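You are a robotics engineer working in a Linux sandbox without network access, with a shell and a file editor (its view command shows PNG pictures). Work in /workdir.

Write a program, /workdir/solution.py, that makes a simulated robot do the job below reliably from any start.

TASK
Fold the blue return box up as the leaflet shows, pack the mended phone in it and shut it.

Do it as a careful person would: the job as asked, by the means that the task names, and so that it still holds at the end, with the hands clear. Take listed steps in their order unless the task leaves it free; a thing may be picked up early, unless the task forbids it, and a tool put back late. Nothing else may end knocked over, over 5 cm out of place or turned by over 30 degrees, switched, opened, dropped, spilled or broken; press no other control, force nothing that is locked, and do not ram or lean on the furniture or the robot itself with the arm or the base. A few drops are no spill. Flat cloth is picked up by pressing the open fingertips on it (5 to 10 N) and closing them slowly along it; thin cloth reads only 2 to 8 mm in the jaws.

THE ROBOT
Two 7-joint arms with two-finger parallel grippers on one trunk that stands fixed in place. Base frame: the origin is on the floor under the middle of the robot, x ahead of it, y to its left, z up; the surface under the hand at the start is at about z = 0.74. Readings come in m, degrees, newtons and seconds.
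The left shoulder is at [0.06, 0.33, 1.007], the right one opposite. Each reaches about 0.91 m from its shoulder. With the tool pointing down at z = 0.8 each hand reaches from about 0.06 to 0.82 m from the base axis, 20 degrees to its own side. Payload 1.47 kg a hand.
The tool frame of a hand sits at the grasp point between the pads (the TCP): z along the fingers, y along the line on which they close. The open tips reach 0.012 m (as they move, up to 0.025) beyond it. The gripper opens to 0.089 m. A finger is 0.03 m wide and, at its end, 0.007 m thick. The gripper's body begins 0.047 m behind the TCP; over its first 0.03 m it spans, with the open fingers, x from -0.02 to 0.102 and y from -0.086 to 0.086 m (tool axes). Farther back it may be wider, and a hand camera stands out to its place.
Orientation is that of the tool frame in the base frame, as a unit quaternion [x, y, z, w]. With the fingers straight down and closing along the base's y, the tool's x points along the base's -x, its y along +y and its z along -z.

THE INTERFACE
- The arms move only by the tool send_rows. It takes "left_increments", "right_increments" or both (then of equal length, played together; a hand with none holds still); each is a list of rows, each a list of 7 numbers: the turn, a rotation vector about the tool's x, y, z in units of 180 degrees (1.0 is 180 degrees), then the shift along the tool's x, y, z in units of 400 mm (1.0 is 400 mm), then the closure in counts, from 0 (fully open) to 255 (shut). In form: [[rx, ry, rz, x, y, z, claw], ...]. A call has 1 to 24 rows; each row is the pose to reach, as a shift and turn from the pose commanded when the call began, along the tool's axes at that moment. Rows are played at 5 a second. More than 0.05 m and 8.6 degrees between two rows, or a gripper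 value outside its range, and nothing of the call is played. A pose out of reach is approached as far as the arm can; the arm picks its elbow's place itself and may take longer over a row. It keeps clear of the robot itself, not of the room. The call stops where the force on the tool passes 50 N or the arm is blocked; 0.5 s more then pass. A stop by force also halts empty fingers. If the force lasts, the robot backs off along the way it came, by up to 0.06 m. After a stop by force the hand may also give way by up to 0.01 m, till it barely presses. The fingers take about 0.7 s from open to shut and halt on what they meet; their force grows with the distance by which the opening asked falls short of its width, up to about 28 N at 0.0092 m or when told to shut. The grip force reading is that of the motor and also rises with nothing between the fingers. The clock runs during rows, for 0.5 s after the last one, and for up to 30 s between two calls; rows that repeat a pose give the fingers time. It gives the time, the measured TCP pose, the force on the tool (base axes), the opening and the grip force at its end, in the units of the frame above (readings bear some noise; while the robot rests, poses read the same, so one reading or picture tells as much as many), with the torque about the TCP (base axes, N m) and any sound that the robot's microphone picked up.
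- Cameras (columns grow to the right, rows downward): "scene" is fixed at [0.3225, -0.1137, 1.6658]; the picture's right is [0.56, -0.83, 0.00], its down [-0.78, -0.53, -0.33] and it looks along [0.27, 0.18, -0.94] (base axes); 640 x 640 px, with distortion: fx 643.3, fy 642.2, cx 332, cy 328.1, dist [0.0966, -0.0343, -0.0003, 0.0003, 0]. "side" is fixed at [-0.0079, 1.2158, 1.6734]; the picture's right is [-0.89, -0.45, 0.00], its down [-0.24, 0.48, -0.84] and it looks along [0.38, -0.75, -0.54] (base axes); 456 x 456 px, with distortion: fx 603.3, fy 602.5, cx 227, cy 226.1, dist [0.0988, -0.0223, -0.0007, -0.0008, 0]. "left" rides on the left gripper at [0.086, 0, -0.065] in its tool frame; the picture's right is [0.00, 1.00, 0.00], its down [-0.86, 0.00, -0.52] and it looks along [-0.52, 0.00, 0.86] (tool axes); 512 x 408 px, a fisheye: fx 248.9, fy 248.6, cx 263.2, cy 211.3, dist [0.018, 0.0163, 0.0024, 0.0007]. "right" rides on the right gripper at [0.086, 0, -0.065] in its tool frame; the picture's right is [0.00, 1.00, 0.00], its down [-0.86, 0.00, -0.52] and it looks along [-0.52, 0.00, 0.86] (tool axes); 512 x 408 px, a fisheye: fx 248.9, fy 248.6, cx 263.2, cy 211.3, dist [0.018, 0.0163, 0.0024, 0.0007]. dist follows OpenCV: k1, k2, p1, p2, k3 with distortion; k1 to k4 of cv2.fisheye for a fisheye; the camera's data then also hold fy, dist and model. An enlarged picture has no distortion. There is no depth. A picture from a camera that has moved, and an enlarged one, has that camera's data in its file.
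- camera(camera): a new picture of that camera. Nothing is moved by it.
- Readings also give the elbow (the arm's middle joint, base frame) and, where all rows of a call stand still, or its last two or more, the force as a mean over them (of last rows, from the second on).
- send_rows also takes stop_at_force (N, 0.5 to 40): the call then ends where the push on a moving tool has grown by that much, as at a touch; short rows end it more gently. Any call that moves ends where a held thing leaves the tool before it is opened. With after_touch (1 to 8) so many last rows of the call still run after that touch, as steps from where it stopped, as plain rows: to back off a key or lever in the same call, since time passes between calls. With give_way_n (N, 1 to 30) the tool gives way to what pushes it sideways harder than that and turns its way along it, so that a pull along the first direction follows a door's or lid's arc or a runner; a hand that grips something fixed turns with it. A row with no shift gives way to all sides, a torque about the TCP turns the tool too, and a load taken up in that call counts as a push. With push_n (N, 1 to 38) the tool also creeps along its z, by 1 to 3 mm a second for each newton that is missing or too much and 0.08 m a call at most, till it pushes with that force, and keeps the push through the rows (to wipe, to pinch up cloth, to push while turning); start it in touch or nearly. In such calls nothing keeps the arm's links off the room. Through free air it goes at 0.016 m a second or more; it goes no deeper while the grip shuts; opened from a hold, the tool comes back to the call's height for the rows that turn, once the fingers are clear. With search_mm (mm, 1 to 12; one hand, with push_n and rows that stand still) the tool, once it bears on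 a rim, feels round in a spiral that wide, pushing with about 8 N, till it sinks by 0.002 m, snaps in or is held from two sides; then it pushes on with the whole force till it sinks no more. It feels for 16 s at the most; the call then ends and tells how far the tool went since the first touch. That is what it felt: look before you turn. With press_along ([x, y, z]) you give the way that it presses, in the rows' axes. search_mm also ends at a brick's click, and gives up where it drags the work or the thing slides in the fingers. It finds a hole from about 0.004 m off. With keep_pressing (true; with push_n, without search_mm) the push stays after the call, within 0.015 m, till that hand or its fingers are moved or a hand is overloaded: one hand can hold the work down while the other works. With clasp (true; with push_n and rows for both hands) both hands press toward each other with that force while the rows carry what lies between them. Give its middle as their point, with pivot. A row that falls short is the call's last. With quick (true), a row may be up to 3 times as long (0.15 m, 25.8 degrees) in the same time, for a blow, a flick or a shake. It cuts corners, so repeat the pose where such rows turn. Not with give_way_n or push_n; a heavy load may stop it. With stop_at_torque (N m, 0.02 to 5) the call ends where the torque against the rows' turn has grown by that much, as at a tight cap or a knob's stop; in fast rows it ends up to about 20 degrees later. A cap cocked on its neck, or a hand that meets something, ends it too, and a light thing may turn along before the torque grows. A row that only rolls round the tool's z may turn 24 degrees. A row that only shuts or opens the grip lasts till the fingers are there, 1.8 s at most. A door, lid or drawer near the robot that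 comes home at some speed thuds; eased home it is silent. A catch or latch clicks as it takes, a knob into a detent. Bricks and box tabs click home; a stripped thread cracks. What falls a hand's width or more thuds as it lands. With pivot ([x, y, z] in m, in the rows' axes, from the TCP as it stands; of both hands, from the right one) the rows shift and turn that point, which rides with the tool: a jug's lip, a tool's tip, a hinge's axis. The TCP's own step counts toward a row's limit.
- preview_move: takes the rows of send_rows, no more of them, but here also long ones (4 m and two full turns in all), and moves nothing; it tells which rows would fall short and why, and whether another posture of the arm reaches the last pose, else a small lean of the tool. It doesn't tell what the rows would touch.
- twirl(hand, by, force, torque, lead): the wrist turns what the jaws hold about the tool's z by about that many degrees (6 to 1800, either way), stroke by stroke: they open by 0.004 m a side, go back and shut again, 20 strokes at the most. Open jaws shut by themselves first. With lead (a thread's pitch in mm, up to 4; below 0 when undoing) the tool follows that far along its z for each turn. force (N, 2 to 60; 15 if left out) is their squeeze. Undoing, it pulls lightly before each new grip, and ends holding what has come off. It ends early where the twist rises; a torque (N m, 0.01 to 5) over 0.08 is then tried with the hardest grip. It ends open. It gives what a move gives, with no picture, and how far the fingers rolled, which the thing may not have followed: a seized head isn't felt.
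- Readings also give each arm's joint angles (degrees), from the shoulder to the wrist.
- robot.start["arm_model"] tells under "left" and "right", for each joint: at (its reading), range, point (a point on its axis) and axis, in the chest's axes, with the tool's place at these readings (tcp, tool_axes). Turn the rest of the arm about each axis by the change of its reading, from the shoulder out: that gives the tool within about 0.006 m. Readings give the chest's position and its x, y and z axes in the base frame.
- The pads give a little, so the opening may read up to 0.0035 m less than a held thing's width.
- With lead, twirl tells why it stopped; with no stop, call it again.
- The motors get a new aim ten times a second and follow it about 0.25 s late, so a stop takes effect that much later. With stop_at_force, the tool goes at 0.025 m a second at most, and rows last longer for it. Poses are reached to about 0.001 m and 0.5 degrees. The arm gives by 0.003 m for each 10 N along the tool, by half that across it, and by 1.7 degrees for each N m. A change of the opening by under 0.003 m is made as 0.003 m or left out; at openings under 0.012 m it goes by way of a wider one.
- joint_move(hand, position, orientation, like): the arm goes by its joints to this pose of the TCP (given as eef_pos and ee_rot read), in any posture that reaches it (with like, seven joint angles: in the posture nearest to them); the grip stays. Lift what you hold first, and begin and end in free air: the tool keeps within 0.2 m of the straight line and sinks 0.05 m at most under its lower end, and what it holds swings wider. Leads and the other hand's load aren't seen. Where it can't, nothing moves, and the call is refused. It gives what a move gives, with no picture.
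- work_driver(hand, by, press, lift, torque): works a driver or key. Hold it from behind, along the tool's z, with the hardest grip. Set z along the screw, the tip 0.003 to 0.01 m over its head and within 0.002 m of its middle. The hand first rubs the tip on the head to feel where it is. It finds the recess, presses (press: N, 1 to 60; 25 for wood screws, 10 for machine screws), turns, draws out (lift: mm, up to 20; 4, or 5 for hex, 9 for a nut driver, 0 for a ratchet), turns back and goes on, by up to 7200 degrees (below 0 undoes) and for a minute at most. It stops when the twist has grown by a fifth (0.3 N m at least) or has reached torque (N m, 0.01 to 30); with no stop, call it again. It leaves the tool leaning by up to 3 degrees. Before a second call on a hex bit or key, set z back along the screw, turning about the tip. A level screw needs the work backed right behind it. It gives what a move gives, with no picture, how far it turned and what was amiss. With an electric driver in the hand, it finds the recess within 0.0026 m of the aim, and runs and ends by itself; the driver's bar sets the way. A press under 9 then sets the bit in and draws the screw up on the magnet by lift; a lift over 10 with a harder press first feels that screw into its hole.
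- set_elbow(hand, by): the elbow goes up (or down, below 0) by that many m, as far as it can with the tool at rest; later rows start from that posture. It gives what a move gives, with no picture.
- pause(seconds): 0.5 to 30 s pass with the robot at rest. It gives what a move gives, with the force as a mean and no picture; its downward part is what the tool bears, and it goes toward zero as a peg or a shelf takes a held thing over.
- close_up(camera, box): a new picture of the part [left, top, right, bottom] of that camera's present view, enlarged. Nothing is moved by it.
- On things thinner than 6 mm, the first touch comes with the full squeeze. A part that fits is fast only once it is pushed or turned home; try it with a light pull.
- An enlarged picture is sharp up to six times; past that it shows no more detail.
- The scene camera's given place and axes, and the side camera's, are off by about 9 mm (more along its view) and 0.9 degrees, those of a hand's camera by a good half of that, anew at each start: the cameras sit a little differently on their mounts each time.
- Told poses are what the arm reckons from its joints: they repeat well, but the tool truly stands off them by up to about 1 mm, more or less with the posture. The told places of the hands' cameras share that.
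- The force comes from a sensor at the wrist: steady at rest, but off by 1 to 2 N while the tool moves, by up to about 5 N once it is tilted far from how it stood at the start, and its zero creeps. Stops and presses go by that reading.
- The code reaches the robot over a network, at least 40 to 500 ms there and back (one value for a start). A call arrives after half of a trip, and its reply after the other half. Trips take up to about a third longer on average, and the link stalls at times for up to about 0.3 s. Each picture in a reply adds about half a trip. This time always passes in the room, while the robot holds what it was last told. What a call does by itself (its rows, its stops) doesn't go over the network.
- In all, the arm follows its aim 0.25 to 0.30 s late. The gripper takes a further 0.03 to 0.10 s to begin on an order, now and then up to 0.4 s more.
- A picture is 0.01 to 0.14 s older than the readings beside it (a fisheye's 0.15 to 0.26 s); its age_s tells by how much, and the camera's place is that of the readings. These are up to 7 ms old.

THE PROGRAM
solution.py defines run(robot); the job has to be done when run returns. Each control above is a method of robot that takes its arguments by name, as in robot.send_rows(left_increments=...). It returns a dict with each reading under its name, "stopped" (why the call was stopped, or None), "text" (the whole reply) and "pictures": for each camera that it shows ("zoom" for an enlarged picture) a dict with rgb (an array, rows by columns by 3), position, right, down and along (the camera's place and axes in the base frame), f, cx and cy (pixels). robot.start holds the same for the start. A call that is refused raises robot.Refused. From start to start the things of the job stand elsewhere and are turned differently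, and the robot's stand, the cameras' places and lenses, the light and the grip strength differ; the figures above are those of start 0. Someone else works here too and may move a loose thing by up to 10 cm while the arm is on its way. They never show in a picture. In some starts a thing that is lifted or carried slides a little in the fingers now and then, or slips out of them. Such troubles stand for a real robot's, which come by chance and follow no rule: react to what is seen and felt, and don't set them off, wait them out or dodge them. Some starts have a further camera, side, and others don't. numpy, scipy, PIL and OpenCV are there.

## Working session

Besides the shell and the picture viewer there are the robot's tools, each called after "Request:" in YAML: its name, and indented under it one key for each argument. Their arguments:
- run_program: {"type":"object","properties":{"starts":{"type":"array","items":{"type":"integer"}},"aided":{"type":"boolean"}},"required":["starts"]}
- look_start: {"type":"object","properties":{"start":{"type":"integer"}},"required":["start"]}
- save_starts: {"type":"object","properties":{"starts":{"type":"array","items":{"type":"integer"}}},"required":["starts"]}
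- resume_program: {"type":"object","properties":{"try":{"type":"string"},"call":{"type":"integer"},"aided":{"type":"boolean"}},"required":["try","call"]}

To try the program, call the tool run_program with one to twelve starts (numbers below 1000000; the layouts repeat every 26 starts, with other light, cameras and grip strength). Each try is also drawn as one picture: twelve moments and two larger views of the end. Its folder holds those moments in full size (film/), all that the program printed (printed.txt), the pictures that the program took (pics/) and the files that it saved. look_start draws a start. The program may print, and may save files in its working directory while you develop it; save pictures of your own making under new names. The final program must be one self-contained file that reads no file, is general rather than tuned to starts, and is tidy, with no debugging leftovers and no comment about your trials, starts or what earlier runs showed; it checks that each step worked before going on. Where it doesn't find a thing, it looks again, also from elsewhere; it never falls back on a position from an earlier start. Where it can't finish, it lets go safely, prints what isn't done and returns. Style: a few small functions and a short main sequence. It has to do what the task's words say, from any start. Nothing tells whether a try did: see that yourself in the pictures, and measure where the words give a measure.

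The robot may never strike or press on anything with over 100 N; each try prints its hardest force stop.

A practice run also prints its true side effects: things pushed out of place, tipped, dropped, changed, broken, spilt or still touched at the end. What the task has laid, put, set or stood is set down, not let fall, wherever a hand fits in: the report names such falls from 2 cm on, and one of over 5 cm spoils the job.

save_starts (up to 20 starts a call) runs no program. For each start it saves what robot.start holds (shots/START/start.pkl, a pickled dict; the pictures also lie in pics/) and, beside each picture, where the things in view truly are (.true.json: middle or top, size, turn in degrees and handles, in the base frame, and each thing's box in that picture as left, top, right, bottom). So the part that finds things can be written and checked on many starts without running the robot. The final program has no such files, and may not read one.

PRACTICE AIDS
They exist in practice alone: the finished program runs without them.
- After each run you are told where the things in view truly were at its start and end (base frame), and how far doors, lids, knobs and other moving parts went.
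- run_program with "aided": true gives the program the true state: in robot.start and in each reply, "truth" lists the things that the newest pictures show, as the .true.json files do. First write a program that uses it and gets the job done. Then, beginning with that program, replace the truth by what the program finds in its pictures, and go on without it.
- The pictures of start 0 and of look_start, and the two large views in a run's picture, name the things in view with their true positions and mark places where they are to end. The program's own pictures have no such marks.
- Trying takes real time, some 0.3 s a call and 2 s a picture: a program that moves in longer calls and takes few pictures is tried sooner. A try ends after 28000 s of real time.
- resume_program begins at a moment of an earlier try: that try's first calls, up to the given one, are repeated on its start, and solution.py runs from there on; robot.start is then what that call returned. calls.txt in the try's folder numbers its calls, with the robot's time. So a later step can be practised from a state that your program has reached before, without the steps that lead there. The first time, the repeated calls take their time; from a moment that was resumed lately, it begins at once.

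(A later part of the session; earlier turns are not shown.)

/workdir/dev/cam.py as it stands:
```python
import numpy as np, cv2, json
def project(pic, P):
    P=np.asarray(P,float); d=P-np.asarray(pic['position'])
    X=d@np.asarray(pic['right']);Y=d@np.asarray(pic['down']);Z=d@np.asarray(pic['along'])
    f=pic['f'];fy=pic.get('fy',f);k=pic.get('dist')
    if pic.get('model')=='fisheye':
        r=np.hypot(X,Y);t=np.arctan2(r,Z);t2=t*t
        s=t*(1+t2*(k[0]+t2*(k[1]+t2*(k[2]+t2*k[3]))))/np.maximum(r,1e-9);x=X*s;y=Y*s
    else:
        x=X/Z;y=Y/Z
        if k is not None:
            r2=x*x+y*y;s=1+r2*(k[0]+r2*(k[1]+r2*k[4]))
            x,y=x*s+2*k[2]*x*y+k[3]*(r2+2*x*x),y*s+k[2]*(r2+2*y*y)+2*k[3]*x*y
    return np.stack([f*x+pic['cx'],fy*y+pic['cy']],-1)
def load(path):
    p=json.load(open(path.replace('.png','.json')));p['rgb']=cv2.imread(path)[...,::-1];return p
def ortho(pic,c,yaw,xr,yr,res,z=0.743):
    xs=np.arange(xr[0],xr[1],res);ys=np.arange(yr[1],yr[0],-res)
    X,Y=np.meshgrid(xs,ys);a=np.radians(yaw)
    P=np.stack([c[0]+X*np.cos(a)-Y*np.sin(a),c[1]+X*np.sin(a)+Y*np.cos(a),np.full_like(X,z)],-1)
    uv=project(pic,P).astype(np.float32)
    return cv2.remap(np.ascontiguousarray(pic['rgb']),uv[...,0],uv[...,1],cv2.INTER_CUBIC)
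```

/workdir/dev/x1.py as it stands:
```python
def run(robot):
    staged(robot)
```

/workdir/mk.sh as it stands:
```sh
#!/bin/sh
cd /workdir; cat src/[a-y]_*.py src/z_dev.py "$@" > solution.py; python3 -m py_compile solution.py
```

Request:
resume_program:
  try: "060_start9"
  call: 93
  aided: true

```text
start 9: the program ran to its end; ended at 257 s after 14 calls; force stops 0; side effects: return box back is still touched; return box right back ear is still touched; picture: runs/070_start9/film.png
truly, at the start (base frame, m): blue return box middle [0.54, 0.083, 0.741], turned 2.0 degrees; mended phone middle [0.6, -0.204, 0.748], turned -167.0 degrees; blue return box inside top [0.54, 0.087, 0.743], turned 2.0 degrees; blue return box left back ear middle [0.418, 0.157, 0.741], turned to 0.0 degrees (shut 90.0, open 0.0); blue return box left lid wing middle [0.429, 0.24, 0.741], turned to 0.0 degrees (shut 90.0, open 0.0); blue return box left front ear middle [0.424, -0.001, 0.741], turned to -0.0 degrees (shut 90.0, open 0.0); blue return box left outer wall middle [0.418, 0.078, 0.741], turned to 0.0 degrees (shut 90.0, open 0.0); blue return box left wall top middle [0.39, 0.077, 0.741], turned to 0.0 degrees (shut 90.0, open 0.0); blue return box back wall middle [0.537, 0.164, 0.741], turned to -0.0 degrees (shut 90.0, open 0.0); blue return box lid middle [0.534, 0.242, 0.741], turned to -0.0 degrees (shut 90.0, open 0.0); blue return box left inner wall middle [0.363, 0.076, 0.741], turned to 0.0 degrees (shut 90.0, open 0.0); blue return box tuck flap middle [0.531, 0.318, 0.741], turned to -0.0 degrees (shut 90.0, open 0.0); blue return box front wall middle [0.543, 0.003, 0.741], turned to 0.0 degrees (shut 90.0, open 0.0); blue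 return box right lid wing middle [0.638, 0.248, 0.741], turned to 0.0 degrees (shut 90.0, open 0.0); blue return box right back ear middle [0.656, 0.167, 0.741], turned to 0.0 degrees (shut 90.0, open 0.0); blue return box right outer wall middle [0.662, 0.088, 0.741], turned to 0.0 degrees (shut 90.0, open 0.0)
truly, at the end (base frame, m): blue return box middle [0.492, 0.058, 0.742], turned 90.0 degrees; mended phone middle [0.505, -0.295, 0.748], turned -90.0 degrees; blue return box inside top [0.488, 0.058, 0.744], turned 90.0 degrees; blue return box right back ear middle [0.436, 0.178, 0.764], turned to 0.2 degrees (shut 90.0, open 0.0); blue return box left wall top middle [0.492, -0.037, 0.791], turned to 86.4 degrees (shut 90.0, open 0.0); blue return box left inner wall middle [0.492, -0.033, 0.768], turned to 92.7 degrees (shut 90.0, open 0.0); blue return box left outer wall middle [0.491, -0.04, 0.767], turned to 89.4 degrees (shut 90.0, open 0.0); blue return box right outer wall middle [0.493, 0.181, 0.742], turned to 0.9 degrees (shut 90.0, open 0.0); blue return box left back ear middle [0.459, -0.036, 0.766], turned to 89.5 degrees (shut 90.0, open 0.0); blue return box right lid wing middle [0.412, 0.164, 0.841], turned to 0.8 degrees (shut 90.0, open 0.0); blue return box left lid wing middle [0.41, -0.045, 0.842], turned to 0.3 degrees (shut 90.0, open 0.0); blue return box left front ear middle [0.524, -0.037, 0.766], turned to 89.5 degrees (shut 90.0, open 0.0); blue return box right wall top middle [0.493, 0.208, 0.742], turned to 0.0 degrees (shut 90.0, open 0.0); blue return box right inner wall middle [0.493, 0.235, 0.742], turned to 0.0 degrees (shut 90.0, open 0.0); blue return box back wall middle [0.436, 0.059, 0.766], turned to 89.8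 degrees (shut 90.0, open 0.0); blue return box lid middle [0.412, 0.059, 0.84], turned to -25.5 degrees (shut 90.0, open 0.0)
truly, parts that move: blue return box left back ear turns from 90 (shut) to 0 (open) degrees: 0 at the start, 0 to 97 on the way, 89.5 at the end; blue return box left lid wing turns from 90 (shut) to 0 (open) degrees: 0 at the start, 0 to 0.3 on the way, 0.3 at the end; blue return box left front ear turns from 90 (shut) to 0 (open) degrees: -0 at the start, -0 to 95.5 on the way, 89.5 at the end; blue return box left outer wall turns from 90 (shut) to 0 (open) degrees: 0 at the start, 0 to 90.8 on the way, 89.4 at the end; blue return box left wall top turns from 90 (shut) to 0 (open) degrees: 0 at the start, 0 to 97.2 on the way, 86.4 at the end; blue return box back wall turns from 90 (shut) to 0 (open) degrees: -0 at the start, -0 to 90 on the way, 89.8 at the end; blue return box lid turns from 90 (shut) to 0 (open) degrees: -0 at the start, -25.5 to -0 on the way, -25.5 at the end; blue return box left inner wall turns from 90 (shut) to 0 (open) degrees: 0 at the start, 0 to 100.6 on the way, 92.7 at the end
```

```bash
cd /workdir; cat runs/069*/log.txt runs/070*/log.txt
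```

```text
232s rest s=228.9 z=83.2 w=0 F=(0.3,-1.7,1.9) [501,67,90,t0] fw=87 bw=90 low=9 lwt=22 liw=7
238s rising s=100.8 z=60.3 w=0 F=(2.4,-2.0,5.9) [502,67,90,t0] fw=87 bw=90 low=77 lwt=46 liw=15
241s corner s=84.5 z=48.3 w=0 F=(1.5,-1.4,10.4) [502,67,90,t0] fw=87 bw=90 low=87 lwt=99 liw=12
246s astride s=61.0 z=43.7 w=43 F=(0.8,0.2,1.1) [501,66,90,t0] fw=87 bw=90 low=90 lwt=90 liw=13
248s half s=58.9 z=23.6 w=43 F=(0.1,-0.1,3.1) [501,66,90,t0] fw=86 bw=90 low=90 lwt=99 liw=29
250s rolled s=68.1 z=10.3 w=35 F=(-0.7,-0.3,2.5) [501,66,89,t0] fw=86 bw=90 low=90 lwt=99 liw=50
  STOP stopped in row 7 (right hand): the held thing left the tool;
254s closing s=95.6 z=9.7 w=11 F=(1.2,-0.2,-0.3) [501,66,90,t0] fw=86 bw=90 low=90 lwt=80 liw=99
  HEARD 'click, click'
255s closed s=95.7 z=9.4 w=9 F=(1.9,0.1,-0.2) [501,66,90,t0] fw=87 bw=90 low=90 lwt=81 liw=99
259s free s=95.6 z=69.5 w=36 F=(0.7,0.1,-0.1) [501,66,90,t0] fw=88 bw=90 low=90 lwt=82 liw=98
259s end s=95.6 z=69.5 w=36 F=(0.7,0.1,-0.1) [501,66,90,t0] fw=88 bw=90 low=90 lwt=82 liw=98
227s rest s=227.6 z=82.4 w=0 F=(0.8,-1.9,2.1) [492,60,90,t0] fw=86 bw=90 low=10 lwt=5 liw=25
233s rising s=100.2 z=61.3 w=0 F=(2.6,-2.2,8.2) [492,60,90,t0] fw=86 bw=90 low=81 lwt=15 liw=43
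236s corner s=86.7 z=49.7 w=0 F=(5.9,-2.3,14.0) [493,60,90,t0] fw=86 bw=90 low=91 lwt=93 liw=26
240s astride s=62.4 z=42.7 w=40 F=(1.0,0.1,1.3) [493,60,90,t0] fw=86 bw=90 low=86 lwt=75 liw=36
241s half s=59.0 z=23.1 w=44 F=(0.3,-0.1,1.1) [493,60,90,t0] fw=86 bw=90 low=87 lwt=90 liw=42
243s rolled s=68.5 z=10.6 w=35 F=(-0.5,0.1,1.8) [492,60,90,t0] fw=86 bw=90 low=88 lwt=97 liw=53
  STOP stopped in row 7 (right hand): the held thing left the tool;
  STOP stopped in row 1 (right hand): the held thing left the tool;
248s closing s=95.2 z=9.6 w=12 F=(1.2,-0.3,-0.1) [493,59,90,t1] fw=86 bw=90 low=90 lwt=79 liw=100
250s closed s=95.6 z=10.2 w=9 F=(2.6,-0.4,0.1) [493,59,90,t1] fw=86 bw=90 low=90 lwt=80 liw=101
254s free s=94.7 z=70.0 w=36 F=(0.5,-0.4,0.2) [492,58,90,t1] fw=86 bw=90 low=90 lwt=80 liw=99
  HEARD 'click, click'
256s pressed s=89.4 z=50.1 w=0 F=(1.8,-3.4,13.3) [493,59,90,t0] fw=86 bw=90 low=90 lwt=86 liw=93
257s end s=94.8 z=65.6 w=0 F=(0.3,-0.1,-0.4) [492,58,90,t0] fw=86 bw=90 low=89 lwt=86 liw=93
```

```bash
cd /workdir; ./mk.sh dev/x1.py
```

```text
(no output)
```

Request:
run_program:
  starts: [9,5,15]
  aided: true

```text
start 9: the program ran to its end; ended at 553 s after 217 calls; force stops 0; side effects: none; picture: runs/071_start9/film.png
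truly, at the start (base frame, m): blue return box middle [0.54, 0.083, 0.741], turned 2.0 degrees; mended phone middle [0.6, -0.204, 0.748], turned -167.0 degrees; blue return box inside top [0.54, 0.087, 0.743], turned 2.0 degrees; blue return box left back ear middle [0.418, 0.157, 0.741], turned to 0.0 degrees (shut 90.0, open 0.0); blue return box left lid wing middle [0.429, 0.24, 0.741], turned to 0.0 degrees (shut 90.0, open 0.0); blue return box left front ear middle [0.424, -0.001, 0.741], turned to -0.0 degrees (shut 90.0, open 0.0); blue return box left outer wall middle [0.418, 0.078, 0.741], turned to 0.0 degrees (shut 90.0, open 0.0); blue return box left wall top middle [0.39, 0.077, 0.741], turned to 0.0 degrees (shut 90.0, open 0.0); blue return box back wall middle [0.537, 0.164, 0.741], turned to -0.0 degrees (shut 90.0, open 0.0); blue return box lid middle [0.534, 0.242, 0.741], turned to -0.0 degrees (shut 90.0, open 0.0); blue return box left inner wall middle [0.363, 0.076, 0.741], turned to 0.0 degrees (shut 90.0, open 0.0); blue return box tuck flap middle [0.531, 0.318, 0.741], turned to -0.0 degrees (shut 90.0, open 0.0); blue return box front wall middle [0.543, 0.003, 0.741], turned to 0.0 degrees (shut 90.0, open 0.0); blue return box right lid wing middle [0.638, 0.248, 0.741], turned to 0.0 degrees (shut 90.0, open 0.0); blue return box right back ear middle [0.656, 0.167, 0.741], turned to 0.0 degrees (shut 90.0, open 0.0); blue return box right outer wall middle [0.662, 0.088, 0.741], turned to 0.0 degrees (shut 90.0, open 0.0)
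truly, at the end (base frame, m): blue return box middle [0.503, 0.006, 0.741], turned 0.0 degrees; mended phone middle [0.503, 0.009, 0.751], turned -89.0 degrees; blue return box inside top [0.503, 0.01, 0.743], turned 0.0 degrees; blue return box lid middle [0.503, 0.007, 0.787], turned to 91.2 degrees (shut 90.0, open 0.0); blue return box left wall top middle [0.408, 0.006, 0.79], turned to 85.3 degrees (shut 90.0, open 0.0); blue return box front wall middle [0.503, -0.05, 0.765], turned to 89.3 degrees (shut 90.0, open 0.0); blue return box tuck flap middle [0.503, -0.047, 0.764], turned to 88.2 degrees (shut 90.0, open 0.0); blue return box left lid wing middle [0.416, 0.006, 0.77], turned to 88.6 degrees (shut 90.0, open 0.0); blue return box left front ear middle [0.408, -0.026, 0.765], turned to 89.5 degrees (shut 90.0, open 0.0); blue return box left inner wall middle [0.412, 0.006, 0.767], turned to 93.8 degrees (shut 90.0, open 0.0); blue return box left outer wall middle [0.404, 0.006, 0.766], turned to 89.4 degrees (shut 90.0, open 0.0); blue return box left back ear middle [0.408, 0.038, 0.764], turned to 89.5 degrees (shut 90.0, open 0.0); blue return box back wall middle [0.503, 0.062, 0.766], turned to 91.2 degrees (shut 90.0, open 0.0); blue return box right wall top middle [0.598, 0.007, 0.789], turned to 91.8 degrees (shut 90.0, open 0.0); blue return box right lid wing middle [0.59, 0.006, 0.77], turned to 89.2 degrees (shut 90.0, open 0.0); blue return box right front ear middle [0.598, -0.026, 0.765], turned to 89.5 degrees (shut 90.0, open 0.0)
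truly, parts that move: blue return box left back ear turns from 90 (shut) to 0 (open) degrees: 0 at the start, -3.1 to 144.5 on the way, 89.5 at the end; blue return box left lid wing turns from 90 (shut) to 0 (open) degrees: 0 at the start, 0 to 143.7 on the way, 88.6 at the end; blue return box left front ear turns from 90 (shut) to 0 (open) degrees: -0 at the start, -24.2 to 139.4 on the way, 89.5 at the end; blue return box left outer wall turns from 90 (shut) to 0 (open) degrees: 0 at the start, 0 to 91.4 on the way, 89.4 at the end; blue return box left wall top turns from 90 (shut) to 0 (open) degrees: 0 at the start, 0 to 94.4 on the way, 85.3 at the end; blue return box back wall turns from 90 (shut) to 0 (open) degrees: -0 at the start, -0.1 to 136 on the way, 91.2 at the end; blue return box lid turns from 90 (shut) to 0 (open) degrees: -0 at the start, -66.3 to 91.2 on the way, 91.2 at the end; blue return box left inner wall turns from 90 (shut) to 0 (open) degrees: 0 at the start, 0 to 109.5 on the way, 93.8 at the end

start 5: the program ran to its end; ended at 564 s after 232 calls; force stops 2, the hardest at 50 N; side effects: pressed on wallx- with the arm or base; picture: runs/071_start5/film.png
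truly, at the start (base frame, m): blue return box middle [0.392, -0.018, 0.741], turned -40.0 degrees; mended phone middle [0.392, -0.277, 0.748], turned -53.0 degrees; blue return box inside top [0.395, -0.015, 0.743], turned -40.0 degrees; blue return box lid middle [0.495, 0.103, 0.741], turned to -0.0 degrees (shut 90.0, open 0.0); blue return box back wall middle [0.444, 0.043, 0.741], turned to -0.0 degrees (shut 90.0, open 0.0); blue return box left lid wing middle [0.417, 0.172, 0.741], turned to 0.0 degrees (shut 90.0, open 0.0); blue return box left back ear middle [0.352, 0.119, 0.741], turned to 0.0 degrees (shut 90.0, open 0.0); blue return box tuck flap middle [0.544, 0.16, 0.741], turned to -0.0 degrees (shut 90.0, open 0.0); blue return box right lid wing middle [0.576, 0.037, 0.741], turned to 0.0 degrees (shut 90.0, open 0.0); blue return box right back ear middle [0.534, -0.036, 0.741], turned to 0.0 degrees (shut 90.0, open 0.0); blue return box left outer wall middle [0.299, 0.061, 0.741], turned to -0.0 degrees (shut 90.0, open 0.0); blue return box left wall top middle [0.278, 0.079, 0.741], turned to 0.0 degrees (shut 90.0, open 0.0); blue return box right outer wall middle [0.485, -0.098, 0.741], turned to 0.0 degrees (shut 90.0, open 0.0); blue return box left inner wall middle [0.257, 0.096, 0.741], turned to 0.0 degrees (shut 90.0, open 0.0); blue return box front wall middle [0.34, -0.08, 0.741], turned to 0.0 degrees (shut 90.0, open 0.0); blue return box right wall top middle [0.506, -0.116, 0.741], turned to 0.0 degrees (shut 90.0, open 0.0)
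truly, at the end (base frame, m): blue return box middle [0.431, 0.006, 0.741], turned -2.0 degrees; mended phone middle [0.431, 0.005, 0.751], turned -91.0 degrees; blue return box inside top [0.431, 0.01, 0.743], turned -2.0 degrees; blue return box lid middle [0.431, 0.007, 0.787], turned to 91.3 degrees (shut 90.0, open 0.0); blue return box left wall top middle [0.336, 0.009, 0.79], turned to 87.0 degrees (shut 90.0, open 0.0); blue return box front wall middle [0.429, -0.051, 0.765], turned to 89.3 degrees (shut 90.0, open 0.0); blue return box tuck flap middle [0.429, -0.048, 0.764], turned to 88.1 degrees (shut 90.0, open 0.0); blue return box left lid wing middle [0.343, 0.008, 0.77], turned to 88.6 degrees (shut 90.0, open 0.0); blue return box left front ear middle [0.335, -0.023, 0.765], turned to 89.5 degrees (shut 90.0, open 0.0); blue return box left inner wall middle [0.34, 0.009, 0.766], turned to 92.2 degrees (shut 90.0, open 0.0); blue return box left outer wall middle [0.332, 0.009, 0.766], turned to 89.4 degrees (shut 90.0, open 0.0); blue return box left back ear middle [0.337, 0.041, 0.764], turned to 89.5 degrees (shut 90.0, open 0.0); blue return box back wall middle [0.433, 0.062, 0.766], turned to 91.1 degrees (shut 90.0, open 0.0); blue return box right wall top middle [0.526, 0.003, 0.79], turned to 81.7 degrees (shut 90.0, open 0.0); blue return box right lid wing middle [0.518, 0.003, 0.77], turned to 88.7 degrees (shut 90.0, open 0.0); blue return box right front ear middle [0.525, -0.029, 0.765], turned to 89.5 degrees (shut 90.0, open 0.0)
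truly, parts that move: blue return box lid turns from 90 (shut) to 0 (open) degrees: -0 at the start, -50.3 to 91.3 on the way, 91.3 at the end; blue return box back wall turns from 90 (shut) to 0 (open) degrees: -0 at the start, -0.1 to 138.5 on the way, 91.1 at the end; blue return box left lid wing turns from 90 (shut) to 0 (open) degrees: 0 at the start, 0 to 148.7 on the way, 88.6 at the end; blue return box left back ear turns from 90 (shut) to 0 (open) degrees: 0 at the start, -8.3 to 145 on the way, 89.5 at the end; blue return box tuck flap turns from 90 (shut) to 0 (open) degrees: -0 at the start, -6.7 to 105.8 on the way, 88.1 at the end; blue return box right lid wing turns from 90 (shut) to 0 (open) degrees: 0 at the start, 0 to 148.3 on the way, 88.7 at the end; blue return box right back ear turns from 90 (shut) to 0 (open) degrees: 0 at the start, -8.3 to 144.7 on the way, 89.5 at the end; blue return box left outer wall turns from 90 (shut) to 0 (open) degrees: -0 at the start, -0 to 90.5 on the way, 89.4 at the end

start 15: the program ran to its end; ended at 608 s after 239 calls; force stops 0; side effects: none; picture: runs/071_start15/film.png
truly, at the start (base frame, m): blue return box middle [0.684, 0.02, 0.741], turned 62.0 degrees; mended phone middle [0.673, -0.272, 0.748], turned 119.0 degrees; blue return box inside top [0.68, 0.022, 0.743], turned 62.0 degrees; blue return box tuck flap middle [0.477, 0.13, 0.741], turned to -0.0 degrees (shut 90.0, open 0.0); blue return box left inner wall middle [0.601, -0.136, 0.741], turned to 0.0 degrees (shut 90.0, open 0.0); blue return box lid middle [0.543, 0.095, 0.741], turned to -0.0 degrees (shut 90.0, open 0.0); blue return box right lid wing middle [0.59, 0.187, 0.741], turned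 to 0.0 degrees (shut 90.0, open 0.0); blue return box left wall top middle [0.613, -0.113, 0.741], turned to 0.0 degrees (shut 90.0, open 0.0); blue return box left back ear middle [0.558, -0.048, 0.741], turned to 0.0 degrees (shut 90.0, open 0.0); blue return box left lid wing middle [0.492, 0.003, 0.741], turned to 0.0 degrees (shut 90.0, open 0.0); blue return box left outer wall middle [0.626, -0.088, 0.741], turned to 0.0 degrees (shut 90.0, open 0.0); blue return box back wall middle [0.612, 0.058, 0.741], turned to -0.0 degrees (shut 90.0, open 0.0); blue return box right back ear middle [0.67, 0.162, 0.741], turned to 0.0 degrees (shut 90.0, open 0.0); blue return box left front ear middle [0.698, -0.123, 0.741], turned to -0.0 degrees (shut 90.0, open 0.0); blue return box right outer wall middle [0.741, 0.128, 0.741], turned to -0.0 degrees (shut 90.0, open 0.0); blue return box right wall top middle [0.754, 0.152, 0.741], turned to 0.0 degrees (shut 90.0, open 0.0)
truly, at the end (base frame, m): blue return box middle [0.562, 0.007, 0.741], turned -1.0 degrees; mended phone middle [0.561, 0.004, 0.751], turned 89.0 degrees; blue return box inside top [0.562, 0.011, 0.743], turned -1.0 degrees; blue return box lid middle [0.562, 0.008, 0.787], turned to 91.3 degrees (shut 90.0, open 0.0); blue return box left wall top middle [0.466, 0.009, 0.79], turned to 84.1 degrees (shut 90.0, open 0.0); blue return box front wall middle [0.56, -0.05, 0.765], turned to 89.3 degrees (shut 90.0, open 0.0); blue return box tuck flap middle [0.56, -0.047, 0.764], turned to 88.2 degrees (shut 90.0, open 0.0); blue return box left lid wing middle [0.474, 0.009, 0.77], turned to 88.7 degrees (shut 90.0, open 0.0); blue return box left front ear middle [0.466, -0.023, 0.765],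 turned to 89.5 degrees (shut 90.0, open 0.0); blue return box left inner wall middle [0.47, 0.009, 0.767], turned to 95.0 degrees (shut 90.0, open 0.0); blue return box left outer wall middle [0.463, 0.01, 0.766], turned to 89.4 degrees (shut 90.0, open 0.0); blue return box left back ear middle [0.467, 0.041, 0.764], turned to 89.5 degrees (shut 90.0, open 0.0); blue return box back wall middle [0.563, 0.063, 0.766], turned to 91.1 degrees (shut 90.0, open 0.0); blue return box right wall top middle [0.657, 0.005, 0.79], turned to 81.4 degrees (shut 90.0, open 0.0); blue return box right lid wing middle [0.649, 0.004, 0.77], turned to 88.7 degrees (shut 90.0, open 0.0); blue return box right front ear middle [0.656, -0.028, 0.765], turned to 89.5 degrees (shut 90.0, open 0.0)
truly, parts that move: blue return box tuck flap turns from 90 (shut) to 0 (open) degrees: -0 at the start, -11.2 to 104.5 on the way, 88.2 at the end; blue return box left inner wall turns from 90 (shut) to 0 (open) degrees: 0 at the start, 0 to 108.3 on the way, 95 at the end; blue return box lid turns from 90 (shut) to 0 (open) degrees: -0 at the start, -47.1 to 91.3 on the way, 91.3 at the end; blue return box right lid wing turns from 90 (shut) to 0 (open) degrees: 0 at the start, 0 to 145.4 on the way, 88.7 at the end; blue return box left wall top turns from 90 (shut) to 0 (open) degrees: 0 at the start, 0 to 95.1 on the way, 84.1 at the end; blue return box left back ear turns from 90 (shut) to 0 (open) degrees: 0 at the start, -3.2 to 145.3 on the way, 89.5 at the end; blue return box left lid wing turns from 90 (shut) to 0 (open) degrees: 0 at the start, 0 to 146.9 on the way, 88.7 at the end; blue return box left outer wall turns from 90 (shut) to 0 (open) degrees: 0 at the start, -0.1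 to 91.2 on the way, 89.4 at the end
```

```bash
cd /workdir; for d in runs/071*; do echo $d; grep -n "==\|TROUBLE\|STOP\|HEARD" $d/log.txt | grep -v "left the tool"; done
```

```text
runs/071_start15
1:== 0 done 8s 
4:== 1 done 32s 
10:== 2 done 76s 
30:== 3 done 146s fw=87 lfe=-13
44:== 4 done 200s fw=87 bw=77 l=-20
47:== 5 done 208s fw=89 bw=74
69:  HEARD 'click, click'
89:  HEARD 'click, click'
93:== 6 done 400s fw=89 bw=89 lfe=90 lbe=90 low=89 lwt=84 liw=95 rfe=90 rbe=90 row=90 rwt=81 riw=98
112:== 7 done 511s l=-22 tf=52 llw=87 rlw=86
116:== 8 done 546s l=-26 tf=52
122:== 9 done 569s l=3 tf=48 llw=87 rlw=86
129:== 10 done 608s fw=89 l=91 tf=88 llw=89 rlw=89
runs/071_start5
1:== 0 done 7s 
4:== 1 done 24s 
7:  STOP stopped in row 4 (right hand): the force on the tool passed its limit at 50 N (the readings are from after the stop); the commanded pose is now the measured one [-0.9, 0.3, 0.3] [-0.9, 0.1, 1.6]
9:  STOP stopped in row 8 (right hand): the force on the tool passed its limit at 50 N (the readings are from after the stop); the commanded pose is now the measured one [-1.7, 0.9, 2.5] [-1.6, -0.7, 4.3]
12:== 2 done 62s 
18:  STOP stopped in row 9 (right hand): the arm was blocked (forearm 
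31:== 3 done 126s fw=87 lfe=-13
43:== 4 done 175s fw=87 bw=78 l=-22
46:== 5 done 183s fw=90 bw=76
67:  HEARD 'click, click'
86:  HEARD 'click, click'
89:== 6 done 366s fw=89 bw=90 lfe=90 lbe=90 low=89 lwt=88 liw=91 rfe=90 rbe=90 row=90 rwt=82 riw=98
96:  STOP stopped in row 7 (right hand): the arm was blocked (forearm 
109:== 7 done 476s l=-24 tf=51 llw=87 rlw=88
113:== 8 done 504s l=-27 tf=51
119:== 9 done 526s l=3 tf=44 llw=87 rlw=88
126:== 10 done 564s fw=89 l=91 tf=88 llw=89 rlw=89
runs/071_start9
1:== 0 done 8s 
4:== 1 done 27s 
6:== 2 done 37s 
24:== 3 done 102s fw=86 lfe=-11
38:== 4 done 155s fw=85 bw=77 l=-19
41:== 5 done 163s fw=90 bw=75
62:  HEARD 'click, click'
84:  HEARD 'click, click'
86:== 6 done 356s fw=89 bw=90 lfe=90 lbe=90 low=89 lwt=86 liw=93 rfe=90 rbe=90 row=89 rwt=92 riw=87
105:== 7 done 464s l=-38 tf=51 llw=84 rlw=89
109:== 8 done 492s l=-38 tf=51
115:== 9 done 515s l=4 tf=48 llw=84 rlw=89
122:== 10 done 553s fw=89 l=91 tf=88 llw=89 rlw=89
```

```bash
cd /workdir; cut -c1-260 runs/071_start5/log.txt; cat runs/071_start5/printed.txt
```

```text
== 0 done 7s 
17s phone 50.2 s=0.3 z=16.8 w=50 F=(-0.1,0.2,-0.8) [392,-18,-40,t0] 
20s set down s=0.6 z=4.0 w=50 F=(-0.3,0.0,0.5) [392,-18,-40,t0] 
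== 1 done 24s 
28s stroke 0 [-60.9  38.6   0. ] F=11.0 9.5 [392,-18,-40,t0] 
36s stroke 49 [-10.8   1.2   0. ] F=8.7 8.5 [349,14,-39,t0] 
  STOP stopped in row 4 (right hand): the force on the tool passed its limit at 50 N (the readings are from after the stop); the commanded pose is now the measured one [-0.9, 0.3, 0.3] [-0.9, 0.1, 1.6]
43s stroke 40 [-6.8 -0.2  0. ] F=8.5 9.4 [351,12,-32,t0] 
  STOP stopped in row 8 (right hand): the force on the tool passed its limit at 50 N (the readings are from after the stop); the commanded pose is now the measured one [-1.7, 0.9, 2.5] [-1.6, -0.7, 4.3]
50s stroke 20 [-10.9   0.9   0. ] F=11.7 9.8 [365,6,-16,t0] 
58s stroke 9 [-7.5 -0.8  0. ] F=10.8 10.0 [369,6,-7,t0] 
== 2 done 62s 
68s hold s=83.6 z=2.7 w=0 F=(-1.0,-2.2,20.2) [370,6,-3,t0] 
72s table -1.0 s=112.4 z=1.0 w=45 F=(0.8,-1.4,4.3) [370,6,-3,t0] 
74s edge 101.5 s=104.2 z=0.9 w=46 F=(4.6,-0.2,6.8) [370,6,-3,t0] 
75s edge 99.4 s=104.2 z=0.9 w=46 F=(7.7,0.8,5.6) [370,6,-3,t0] 
80s lifted s=57.2 z=112.6 w=46 F=(10.7,-1.6,7.9) [371,22,-3,t42] fw=6
  STOP stopped in row 9 (right hand): the arm was blocked (forearm 
86s rest s=122.0 z=6.6 w=0 F=(-0.4,-0.0,-0.1) [370,8,-3,t10] 
95s hold s=-8.8 z=11.1 w=0 F=(-1.7,0.3,14.6) [369,9,-3,t7] fw=17
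103s over s=30.7 z=22.7 w=0 F=(5.3,-3.4,8.9) [369,13,-3,t0] fw=138 lfe=-7
103s   holder s=-7.7 z=3.9 w=0 F=(1.1,0.8,15.8) [369,13,-3,t0] 
104s over s=28.9 z=20.9 w=0 F=(4.5,-3.7,16.1) [369,13,-3,t0] fw=143 lfe=-18
104s   holder s=-7.7 z=3.9 w=0 F=(1.1,1.0,15.8) [369,13,-3,t0] 
105s over s=29.7 z=18.9 w=0 F=(2.0,-2.2,18.5) [369,13,-3,t0] fw=145 lfe=-24
105s   holder s=-7.7 z=3.9 w=0 F=(1.2,1.1,15.7) [369,13,-3,t0] 
106s over s=30.4 z=18.0 w=0 F=(1.7,-0.9,19.4) [369,13,-3,t0] fw=146 lfe=-26
106s   holder s=-7.7 z=3.9 w=0 F=(1.3,1.0,15.6) [369,13,-3,t0] 
120s held s=31.3 z=17.2 w=0 F=(1.5,2.0,17.7) [368,14,-3,t0] fw=146 lfe=-28
126s off s=129.7 z=60.6 w=0 F=(-0.2,-0.0,0.1) [367,14,-3,t1] fw=87 lfe=-13
== 3 done 126s fw=87 lfe=-13
136s hold s=15.6 z=3.3 w=0 F=(-1.3,-0.3,12.4) [368,14,-3,t0] fw=87 bw=13
139s rest s=277.8 z=6.2 w=0 F=(-0.1,0.2,0.4) [368,14,-3,t0] fw=87 bw=13
144s lid up s=67.8 z=162.0 w=0 F=(1.3,0.5,-0.2) [368,14,-3,t0] fw=87 bw=81 l=10
152s over s=29.4 z=35.1 w=0 F=(11.2,-4.2,14.1) [368,13,-3,t0] fw=87 bw=129 l=-28
152s   holder s=16.6 z=3.0 w=0 F=(1.7,-0.2,15.1) [368,13,-3,t0] 
153s over s=25.6 z=31.7 w=0 F=(11.3,-2.6,16.0) [368,13,-3,t0] fw=87 bw=136 l=-42
153s   holder s=16.6 z=3.2 w=0 F=(1.8,-0.4,15.1) [368,13,-3,t0] 
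154s over s=24.7 z=30.9 w=0 F=(11.5,-1.6,15.6) [368,13,-3,t0] fw=86 bw=138 l=-44
154s   holder s=16.6 z=3.2 w=0 F=(2.0,-0.4,15.2) [368,13,-3,t0] 
166s held s=24.0 z=30.7 w=0 F=(9.4,-0.9,14.0) [368,13,-3,t0] fw=86 bw=138 l=-46
174s off s=229.4 z=45.3 w=0 F=(0.3,0.1,0.1) [368,13,-3,t0] fw=87 bw=78 l=-22
== 4 done 175s fw=87 bw=78 l=-22
180s pinched 2.7 [368,11,-3,t0] fw=90 bw=78
183s swivelled [433,65,90,t0] fw=90 bw=76
== 5 done 183s fw=90 bw=76
189s astride s=81.9 z=18.1 w=50 F=(0.3,0.1,0.0) [432,65,90,t0] fw=90 bw=76 lfe=-13 rfe=-13
194s clamped s=80.6 z=17.2 w=3 F=(-2.2,-0.7,7.2) [433,65,89,t0] fw=90 bw=90 lfe=-13 rfe=-13
208s ear s=69.9 z=16.3 w=0 F=(0.9,-0.3,0.1) [435,68,91,t0] fw=86 bw=90 lfe=139 rfe=-13
217s off s=160.2 z=63.7 w=0 F=(0.1,0.0,0.3) [435,68,90,t0] fw=82 bw=90 lfe=79 rfe=-13
223s ear s=70.1 z=16.8 w=0 F=(0.8,0.4,-0.1) [435,68,90,t0] fw=82 bw=90 lfe=79 lbe=145 rfe=-13
232s off s=160.3 z=63.7 w=0 F=(0.0,-0.1,-0.2) [435,68,90,t0] fw=82 bw=90 lfe=79 lbe=83 rfe=-13
237s table -1.0 s=209.8 z=1.0 w=45 F=(0.5,-1.5,4.6) [435,68,90,t0] fw=82 bw=90 lfe=79 lbe=83 rfe=-13
239s edge 199.0 s=200.4 z=1.0 w=45 F=(2.7,-0.1,4.2) [435,68,90,t0] fw=82 bw=90 lfe=79 lbe=83 rfe=-13
240s edge 196.5 s=199.1 z=0.9 w=46 F=(4.2,-0.5,4.8) [435,68,90,t0] fw=82 bw=90 lfe=79 lbe=83 rfe=-13
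241s edge 194.9 s=198.9 z=0.9 w=46 F=(6.0,-1.1,5.5) [435,68,90,t0] fw=82 bw=90 lfe=79 lbe=83 rfe=-13
245s lifted s=134.0 z=70.8 w=45 F=(1.8,0.2,0.0) [435,70,90,t0] fw=82 bw=90 lfe=79 lbe=83 low=28 lwt=28 liw=47 rfe=-13
253s rising s=100.9 z=60.9 w=0 F=(2.5,-2.2,9.4) [436,69,91,t0] fw=82 bw=90 lfe=87 lbe=88 low=77 lwt=28 liw=40 rfe=-13
256s corner s=82.3 z=50.7 w=0 F=(-1.0,-3.2,15.8) [436,69,91,t0] fw=82 bw=90 lfe=107 lbe=90 low=90 lwt=77 liw=26 rfe=-13
260s astride s=62.6 z=42.6 w=41 F=(0.6,-0.5,1.5) [435,68,90,t0] fw=82 bw=90 lfe=90 lbe=90 low=90 lwt=75 liw=34 rfe=-13
262s half s=61.0 z=21.6 w=42 F=(-1.1,-0.9,1.5) [435,68,90,t0] fw=84 bw=90 lfe=89 lbe=89 low=88 lwt=92 liw=41 rfe=-13
264s rolled s=70.8 z=9.5 w=34 F=(0.1,0.0,3.2) [435,68,90,t0] fw=86 bw=90 lfe=90 lbe=89 low=88 lwt=97 liw=55 rfe=-13
  STOP stopped in row 7 (right hand): the held thing left the tool;
269s closing s=95.2 z=9.7 w=12 F=(0.5,-0.5,0.2) [435,67,90,t0] fw=86 bw=90 lfe=90 lbe=90 low=90 lwt=70 liw=108 rfe=-13
270s closed s=96.1 z=10.1 w=9 F=(2.4,0.0,0.0) [435,68,90,t0] fw=86 bw=90 lfe=90 lbe=90 low=90 lwt=71 liw=109 rfe=-13
274s free s=95.5 z=69.3 w=36 F=(0.1,-0.4,0.0) [435,67,90,t0] fw=86 bw=90 lfe=90 lbe=90 low=90 lwt=75 liw=103 rfe=-13
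  HEARD 'click, click'
276s pressed s=89.7 z=49.4 w=0 F=(2.2,-4.8,14.9) [435,67,90,t0] fw=86 bw=90 lfe=90 lbe=90 low=90 lwt=89 liw=91 rfe=-13
282s holds s=94.8 z=22.3 w=10 F=(1.7,-2.4,7.8) [435,67,90,t0] fw=88 bw=90 lfe=90 lbe=90 low=90 lwt=89 liw=92 rfe=-13
297s ear s=69.7 z=19.2 w=0 F=(0.8,-0.3,0.3) [436,68,90,t0] fw=88 bw=90 lfe=90 lbe=90 low=90 lwt=89 liw=92 rfe=145
306s off s=160.4 z=67.0 w=0 F=(0.3,0.0,0.3) [436,68,90,t0] fw=88 bw=90 lfe=90 lbe=90 low=90 lwt=89 liw=92 rfe=84
312s ear s=69.8 z=19.8 w=0 F=(1.1,0.1,0.0) [436,67,90,t0] fw=88 bw=90 lfe=90 lbe=90 low=90 lwt=89 liw=92 rfe=84 rbe=145
321s off s=160.1 z=67.3 w=0 F=(0.8,0.1,0.6) [436,67,90,t0] fw=88 bw=90 lfe=90 lbe=90 low=90 lwt=89 liw=92 rfe=84 rbe=84
326s table -1.0 s=209.3 z=0.8 w=45 F=(0.5,-1.6,4.9) [436,67,90,t0] fw=88 bw=90 lfe=90 lbe=90 low=90 lwt=89 liw=92 rfe=84 rbe=84
327s table -0.2 s=209.3 z=0.9 w=45 F=(0.5,-0.9,3.5) [436,67,90,t0] fw=88 bw=90 lfe=90 lbe=90 low=90 lwt=89 liw=92 rfe=84 rbe=84
329s edge 199.0 s=199.6 z=0.9 w=45 F=(2.1,0.0,3.1) [436,67,90,t0] fw=88 bw=90 lfe=90 lbe=90 low=90 lwt=89 liw=92 rfe=84 rbe=84
331s edge 196.0 s=198.5 z=0.7 w=46 F=(5.5,0.4,3.2) [436,67,90,t0] fw=88 bw=90 lfe=90 lbe=90 low=90 lwt=89 liw=92 rfe=84 rbe=84
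335s lifted s=134.3 z=70.8 w=45 F=(2.3,-0.1,1.2) [437,65,90,t0] fw=88 bw=90 lfe=90 lbe=90 low=90 lwt=89 liw=92 rfe=84 rbe=84 row=36 rwt=42 riw=19
342s rising s=100.9 z=58.1 w=0 F=(1.8,0.4,3.4) [436,67,90,t0] fw=88 bw=90 lfe=90 lbe=90 low=90 lwt=89 liw=91 rfe=89 rbe=89 row=85 rwt=29 riw=10
346s corner s=88.9 z=50.0 w=0 F=(7.7,-2.0,19.5) [437,65,89,t0] fw=88 bw=90 lfe=90 lbe=90 low=90 lwt=89 liw=91 rfe=97 rbe=98 row=91 rwt=97 riw=8
349s astride s=62.5 z=41.9 w=41 F=(0.9,-0.1,2.2) [436,67,90,t0] fw=88 bw=90 lfe=90 lbe=90 low=90 lwt=89 liw=91 rfe=90 rbe=90 row=90 rwt=92 riw=13
351s half s=59.7 z=22.4 w=42 F=(-0.1,0.5,3.0) [436,67,90,t0] fw=88 bw=90 lfe=90 lbe=90 low=90 lwt=89 liw=91 rfe=90 rbe=90 row=90 rwt=99 riw=30
353s rolled s=68.9 z=9.6 w=35 F=(-1.0,0.5,2.8) [436,68,90,t0] fw=88 bw=90 lfe=90 lbe=90 low=90 lwt=89 liw=91 rfe=90 rbe=90 row=90 rwt=99 riw=50
  STOP stopped in row 7 (left hand): the held thing left the tool; 
358s closing s=95.2 z=10.0 w=14 F=(0.6,0.1,0.7) [436,68,90,t0] fw=88 bw=90 lfe=90 lbe=90 low=90 lwt=89 liw=91 rfe=90 rbe=90 row=90 rwt=80 riw=99
  HEARD 'click, click'
360s closed s=95.5 z=10.7 w=9 F=(2.1,-0.1,0.6) [436,67,90,t0] fw=88 bw=90 lfe=90 lbe=90 low=90 lwt=89 liw=91 rfe=90 rbe=90 row=90 rwt=81 riw=99
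363s free s=95.1 z=70.5 w=36 F=(0.5,0.3,0.3) [436,68,90,t0] fw=88 bw=90 lfe=90 lbe=90 low=90 lwt=89 liw=91 rfe=90 rbe=90 row=90 rwt=82 riw=98
== 6 done 366s fw=89 bw=90 lfe=90 lbe=90 low=89 lwt=88 liw=91 rfe=90 rbe=90 row=90 rwt=82 riw=98
372s astride s=33.2 z=145.1 w=70 F=(-0.4,-0.4,-0.3) [436,68,90,t0] l=-22
375s lid held 2.7 s=33.7 z=144.2 w=3 F=(-0.1,-0.2,-0.3) [438,68,90,t0] l=-22
385s wing s=61.8 z=121.9 w=0 F=(1.2,0.9,2.0) [438,66,90,t0] l=-22 rlw=148
398s off s=166.6 z=145.7 w=0 F=(0.8,0.1,0.5) [437,67,90,t0] l=-22 rlw=88
408s astride s=35.4 z=142.6 w=70 F=(0.7,0.0,0.7) [437,68,90,t0] l=-22 rlw=88
412s lid held 2.7 s=34.7 z=142.4 w=3 F=(0.6,0.3,0.6) [437,68,90,t0] l=-22 rlw=88
  STOP stopped in row 7 (right hand): the arm was blocked (forearm 
423s wing s=62.7 z=121.6 w=0 F=(1.7,0.6,0.2) [438,70,90,t1] l=-22 llw=148 rlw=88
437s off s=167.3 z=145.6 w=0 F=(-0.4,-0.7,-0.1) [438,69,90,t0] l=-22 llw=89 rlw=88
448s holds s=94.2 z=29.9 w=10 F=(4.4,-0.2,20.6) [434,70,90,t20] l=15 llw=88 rlw=88
451s astride s=34.4 z=162.9 w=70 F=(0.2,0.1,0.7) [434,70,90,t20] l=15 llw=87 rlw=88
455s lid held 2.7 s=33.9 z=162.2 w=3 F=(-0.2,-0.8,0.7) [436,71,90,t17] l=3 tf=-7 llw=87 rlw=88
457s flap s=34.5 z=155.4 w=3 F=(3.5,-1.4,9.7) [435,71,90,t17] l=-8 tf=20 llw=87 rlw=88
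457s   holder s=93.0 z=26.5 w=9 F=(-0.3,2.7,11.6) [435,71,90,t17] 
458s flap s=35.1 z=139.0 w=3 F=(6.6,-9.7,16.8) [436,70,89,t17] l=-24 tf=55 llw=87 rlw=88
458s   holder s=94.2 z=26.0 w=10 F=(0.5,3.3,10.9) [436,70,89,t17] 
460s flap s=35.8 z=102.4 w=3 F=(7.0,-11.4,9.7) [439,68,88,t16] l=-50 tf=102 llw=87 rlw=88
460s   holder s=96.3 z=25.3 w=10 F=(2.5,6.0,9.2) [439,68,88,t16] 
473s flap free s=60.6 z=213.2 w=50 F=(0.3,0.4,0.6) [433,70,90,t15] l=-24 tf=51 llw=87 rlw=88
== 7 done 476s l=-24 tf=51 llw=87 rlw=88
479s swivelled [431,6,1,t15] l=-24 tf=51
494s phone 50.2 s=0.2 z=16.6 w=50 F=(-0.4,-0.5,-1.1) [430,3,0,t0] 
500s set down s=-0.1 z=12.2 w=50 F=(-0.4,-0.1,0.2) [430,4,-1,t0] 
== 8 done 504s l=-27 tf=51
510s front pinched s=56.7 z=18.9 w=3 F=(-0.3,-2.6,4.3) [431,6,-1,t0] l=-27 tf=51 llw=87 rlw=88
512s lid s=109.7 z=121.9 w=0 F=(0.5,-0.3,0.5) [431,6,-1,t0] l=-27 tf=51 llw=87 rlw=88
514s lid s=66.0 z=135.6 w=0 F=(1.2,-0.3,0.4) [431,5,-1,t0] l=-5 tf=51 llw=87 rlw=88
515s lid s=26.3 z=127.8 w=0 F=(9.4,-1.5,6.3) [433,2,-2,t0] l=18 tf=36 llw=87 rlw=88
526s lid up s=89.3 z=36.1 w=0 F=(0.3,-0.3,0.8) [431,5,-1,t0] l=3 tf=44 llw=87 rlw=88
== 9 done 526s l=3 tf=44 llw=87 rlw=88
532s tuck (62, 88) s=18.9 z=136.6 w=36 F=(0.7,0.1,3.4) [431,5,-1,t0] fw=90 l=29 tf=84 llw=87 rlw=88
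534s tuck (42, 112) s=36.4 z=98.8 w=37 F=(3.0,-0.6,3.6) [432,8,-2,t0] fw=90 l=49 tf=103 llw=87 rlw=88
536s tuck (25, 118) s=44.7 z=68.4 w=37 F=(3.8,-0.2,2.4) [432,9,-2,t0] fw=90 l=66 tf=106 llw=88 rlw=88
537s tuck (18, 112) s=48.0 z=55.9 w=36 F=(2.4,0.1,1.2) [432,9,-2,t0] fw=90 l=72 tf=102 llw=88 rlw=88
542s press s=19.6 z=47.7 w=50 F=(-0.1,0.6,3.8) [431,6,-2,t0] fw=89 l=91 tf=88 llw=89 rlw=89
564s shut s=19.5 z=149.8 w=50 F=(-0.3,-0.3,0.0) [431,6,-2,t0] fw=89 l=91 tf=88 llw=89 rlw=89
== 10 done 564s fw=89 l=91 tf=88 llw=89 rlw=89
564s END [431,6,-2,t0] bw=91 fw=89 l=91 lbe=90 lfe=90 liw=92 llw=89 low=89 lwt=87 rbe=90 rfe=90 riw=97 rlw=89 row=90 rwt=82 tf=88
```

View /workdir/runs/071_start5/film.png

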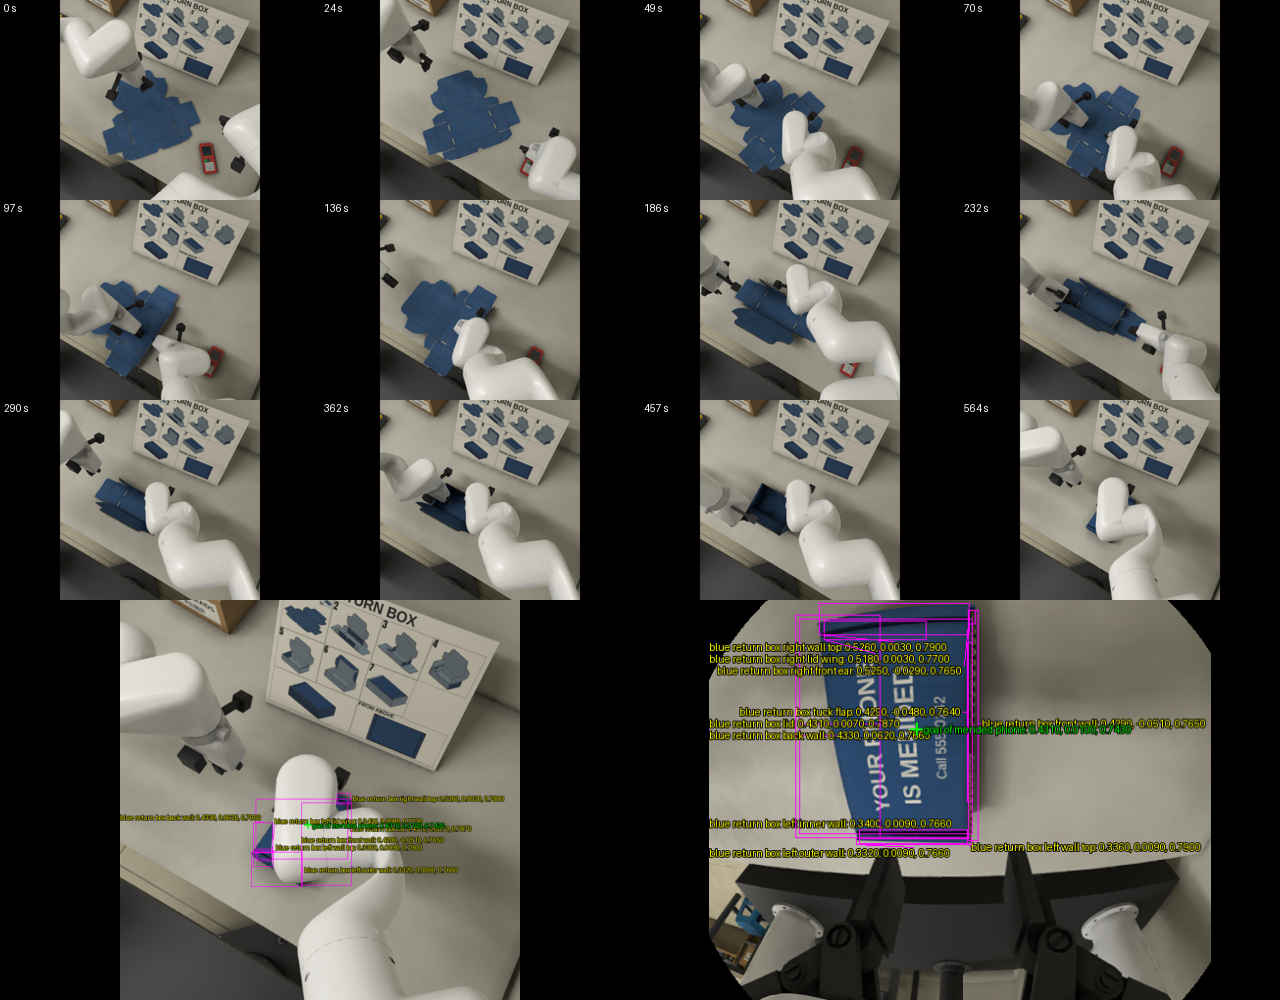

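```bash
cd /workdir; awk '$2>78 && $2<87 || $2>410 && $2<424' runs/071_start5/calls.txt; cat dev/ik.py | head -60; cat dev/room.py; grep -n "holds" runs/071_start{9,15}/log.txt | cut -c1-120
```

```text
47 79.5 s send_rows
48 82.7 s send_rows
49 84.5 s send_rows
50 85.5 s send_rows
175 412.3 s send_rows
176 415.7 s send_rows
177 418.6 s send_rows
178 423.1 s send_rows
import pickle,sys
exec(open('/workdir/src/a_rig.py').read())
np.set_printoptions(suppress=True,precision=1,linewidth=160)
def fk(m,q):
    R=np.eye(3); t=np.zeros(3); P=[];A=[]
    for a,p,d in zip(m['axis'],1000*np.array(m['point']),np.array(q)-m['at']):
        P.append(R@p+t); A.append(R@a); r=turn(a,d); t=t+R@(p-r@p); R=R@r
    o=np.array([0,0,1007.]); return R@(1000*np.array(m['tcp']))+t+o,R@np.array(m['tool_axes']).T,np.array(P)+o,np.array(A)
def ik(m,q,p,R,n=20):
    q=np.array(q,float)
    for i in range(n):
        t,r,P,A=fk(m,q); J=np.vstack([np.cross(A,t-P).T/1000,A.T])
        e=np.r_[(p-t)/1000,Rotation.from_matrix(R@r.T).as_rotvec()]
        if np.abs(e).max()<1e-5: break
        q+=np.degrees(J.T@np.linalg.solve(J@J.T+1e-5*np.eye(6),e))
    return q
if __name__=='__main__':
    s=pickle.load(open('/workdir/shots/6/start.pkl','rb'))
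    class Rb: start=s
    rig=Rig(Rb); m=s['arm_model']['right']; q=m['at']; print(fk(m,q)[2][3],s['right_elbow'],fk(m,q)[1],q)
    R=Lane(Box(486,11,-32),'right',-32)
    for tag,way in (('ready -32 130',[R.pose(121,92,9,30)]),('caught -25 128',[R.pose(104,1,9,30,1)]),('lifted -30 130',[R.pose(54,118,36,30,1)]),('away -33 130',[R.pose(100,125,35,30,1)]),('free -40 129',[R.pose(118,85,35)]),('push -38 124',[R.pose(92,18,35)]),('press -33 122',[R.pose(25,3,35)]),('off -24 129',[R.pose(150,139,0)])):
        for p,r,w in rig.steps('right',way,10,3): q=ik(m,q,p,r)
        rig.aim['right']=way[-1]; print(tag,fk(m,q)[2][3],q)
import sys; sys.path.insert(0,'dev')
from cam import *
import pickle
I=[]
for i in range(26):
    s=pickle.load(open(f'shots/{i}/start.pkl','rb'))
    p=s['pictures']['scene']
    o=ortho(p,(0,0),-90,(-.6,.8),(0,1.15),0.005,z=0.74)[...,::-1].copy()
    for y in (-.6,-.3,0,.3): cv2.line(o,(int((-y+.6)/.005),0),(int((-y+.6)/.005),229),(0,255,255) if y else (0,255,0),1)
    for x in (.3,.6,.9): cv2.line(o,(0,int((1.15-x)/.005)),(279,int((1.15-x)/.005)),(0,255,255),1)
    cv2.putText(o,str(i),(4,20),0,0.7,(0,0,255),2); I.append(o[:230,:280])
    if s['left_ee_rot']!=[0,1,0,0] or s['right_ee_rot']!=[0,1,0,0]: print(i,s['left_ee_rot'],s['right_ee_rot'])
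while len(I)%6: I.append(np.zeros_like(I[0]))
cv2.imwrite('dev/v.png',np.vstack([np.hstack(I[i:i+6]) for i in range(0,len(I),6)]))
runs/071_start9/log.txt:64:264s holds s=94.6 z=23.6 w=10 F=(2.3,-2.2,6.1) [504,68,90,t0] fw=88 bw=90 lfe=90 lbe=90 low=9
runs/071_start9/log.txt:95:436s holds s=92.6 z=36.1 w=10 F=(4.8,0.1,21.2) [503,73,91,t4] l=-8 llw=85 rlw=89
runs/071_start15/log.txt:71:311s holds s=94.4 z=23.2 w=10 F=(0.2,-1.8,6.0) [565,67,90,t0] fw=88 bw=90 lfe=90 lbe=90 low=
runs/071_start15/log.txt:102:481s holds s=94.2 z=31.5 w=10 F=(1.4,0.0,14.6) [561,67,90,t21] l=15 llw=89 rlw=86
```

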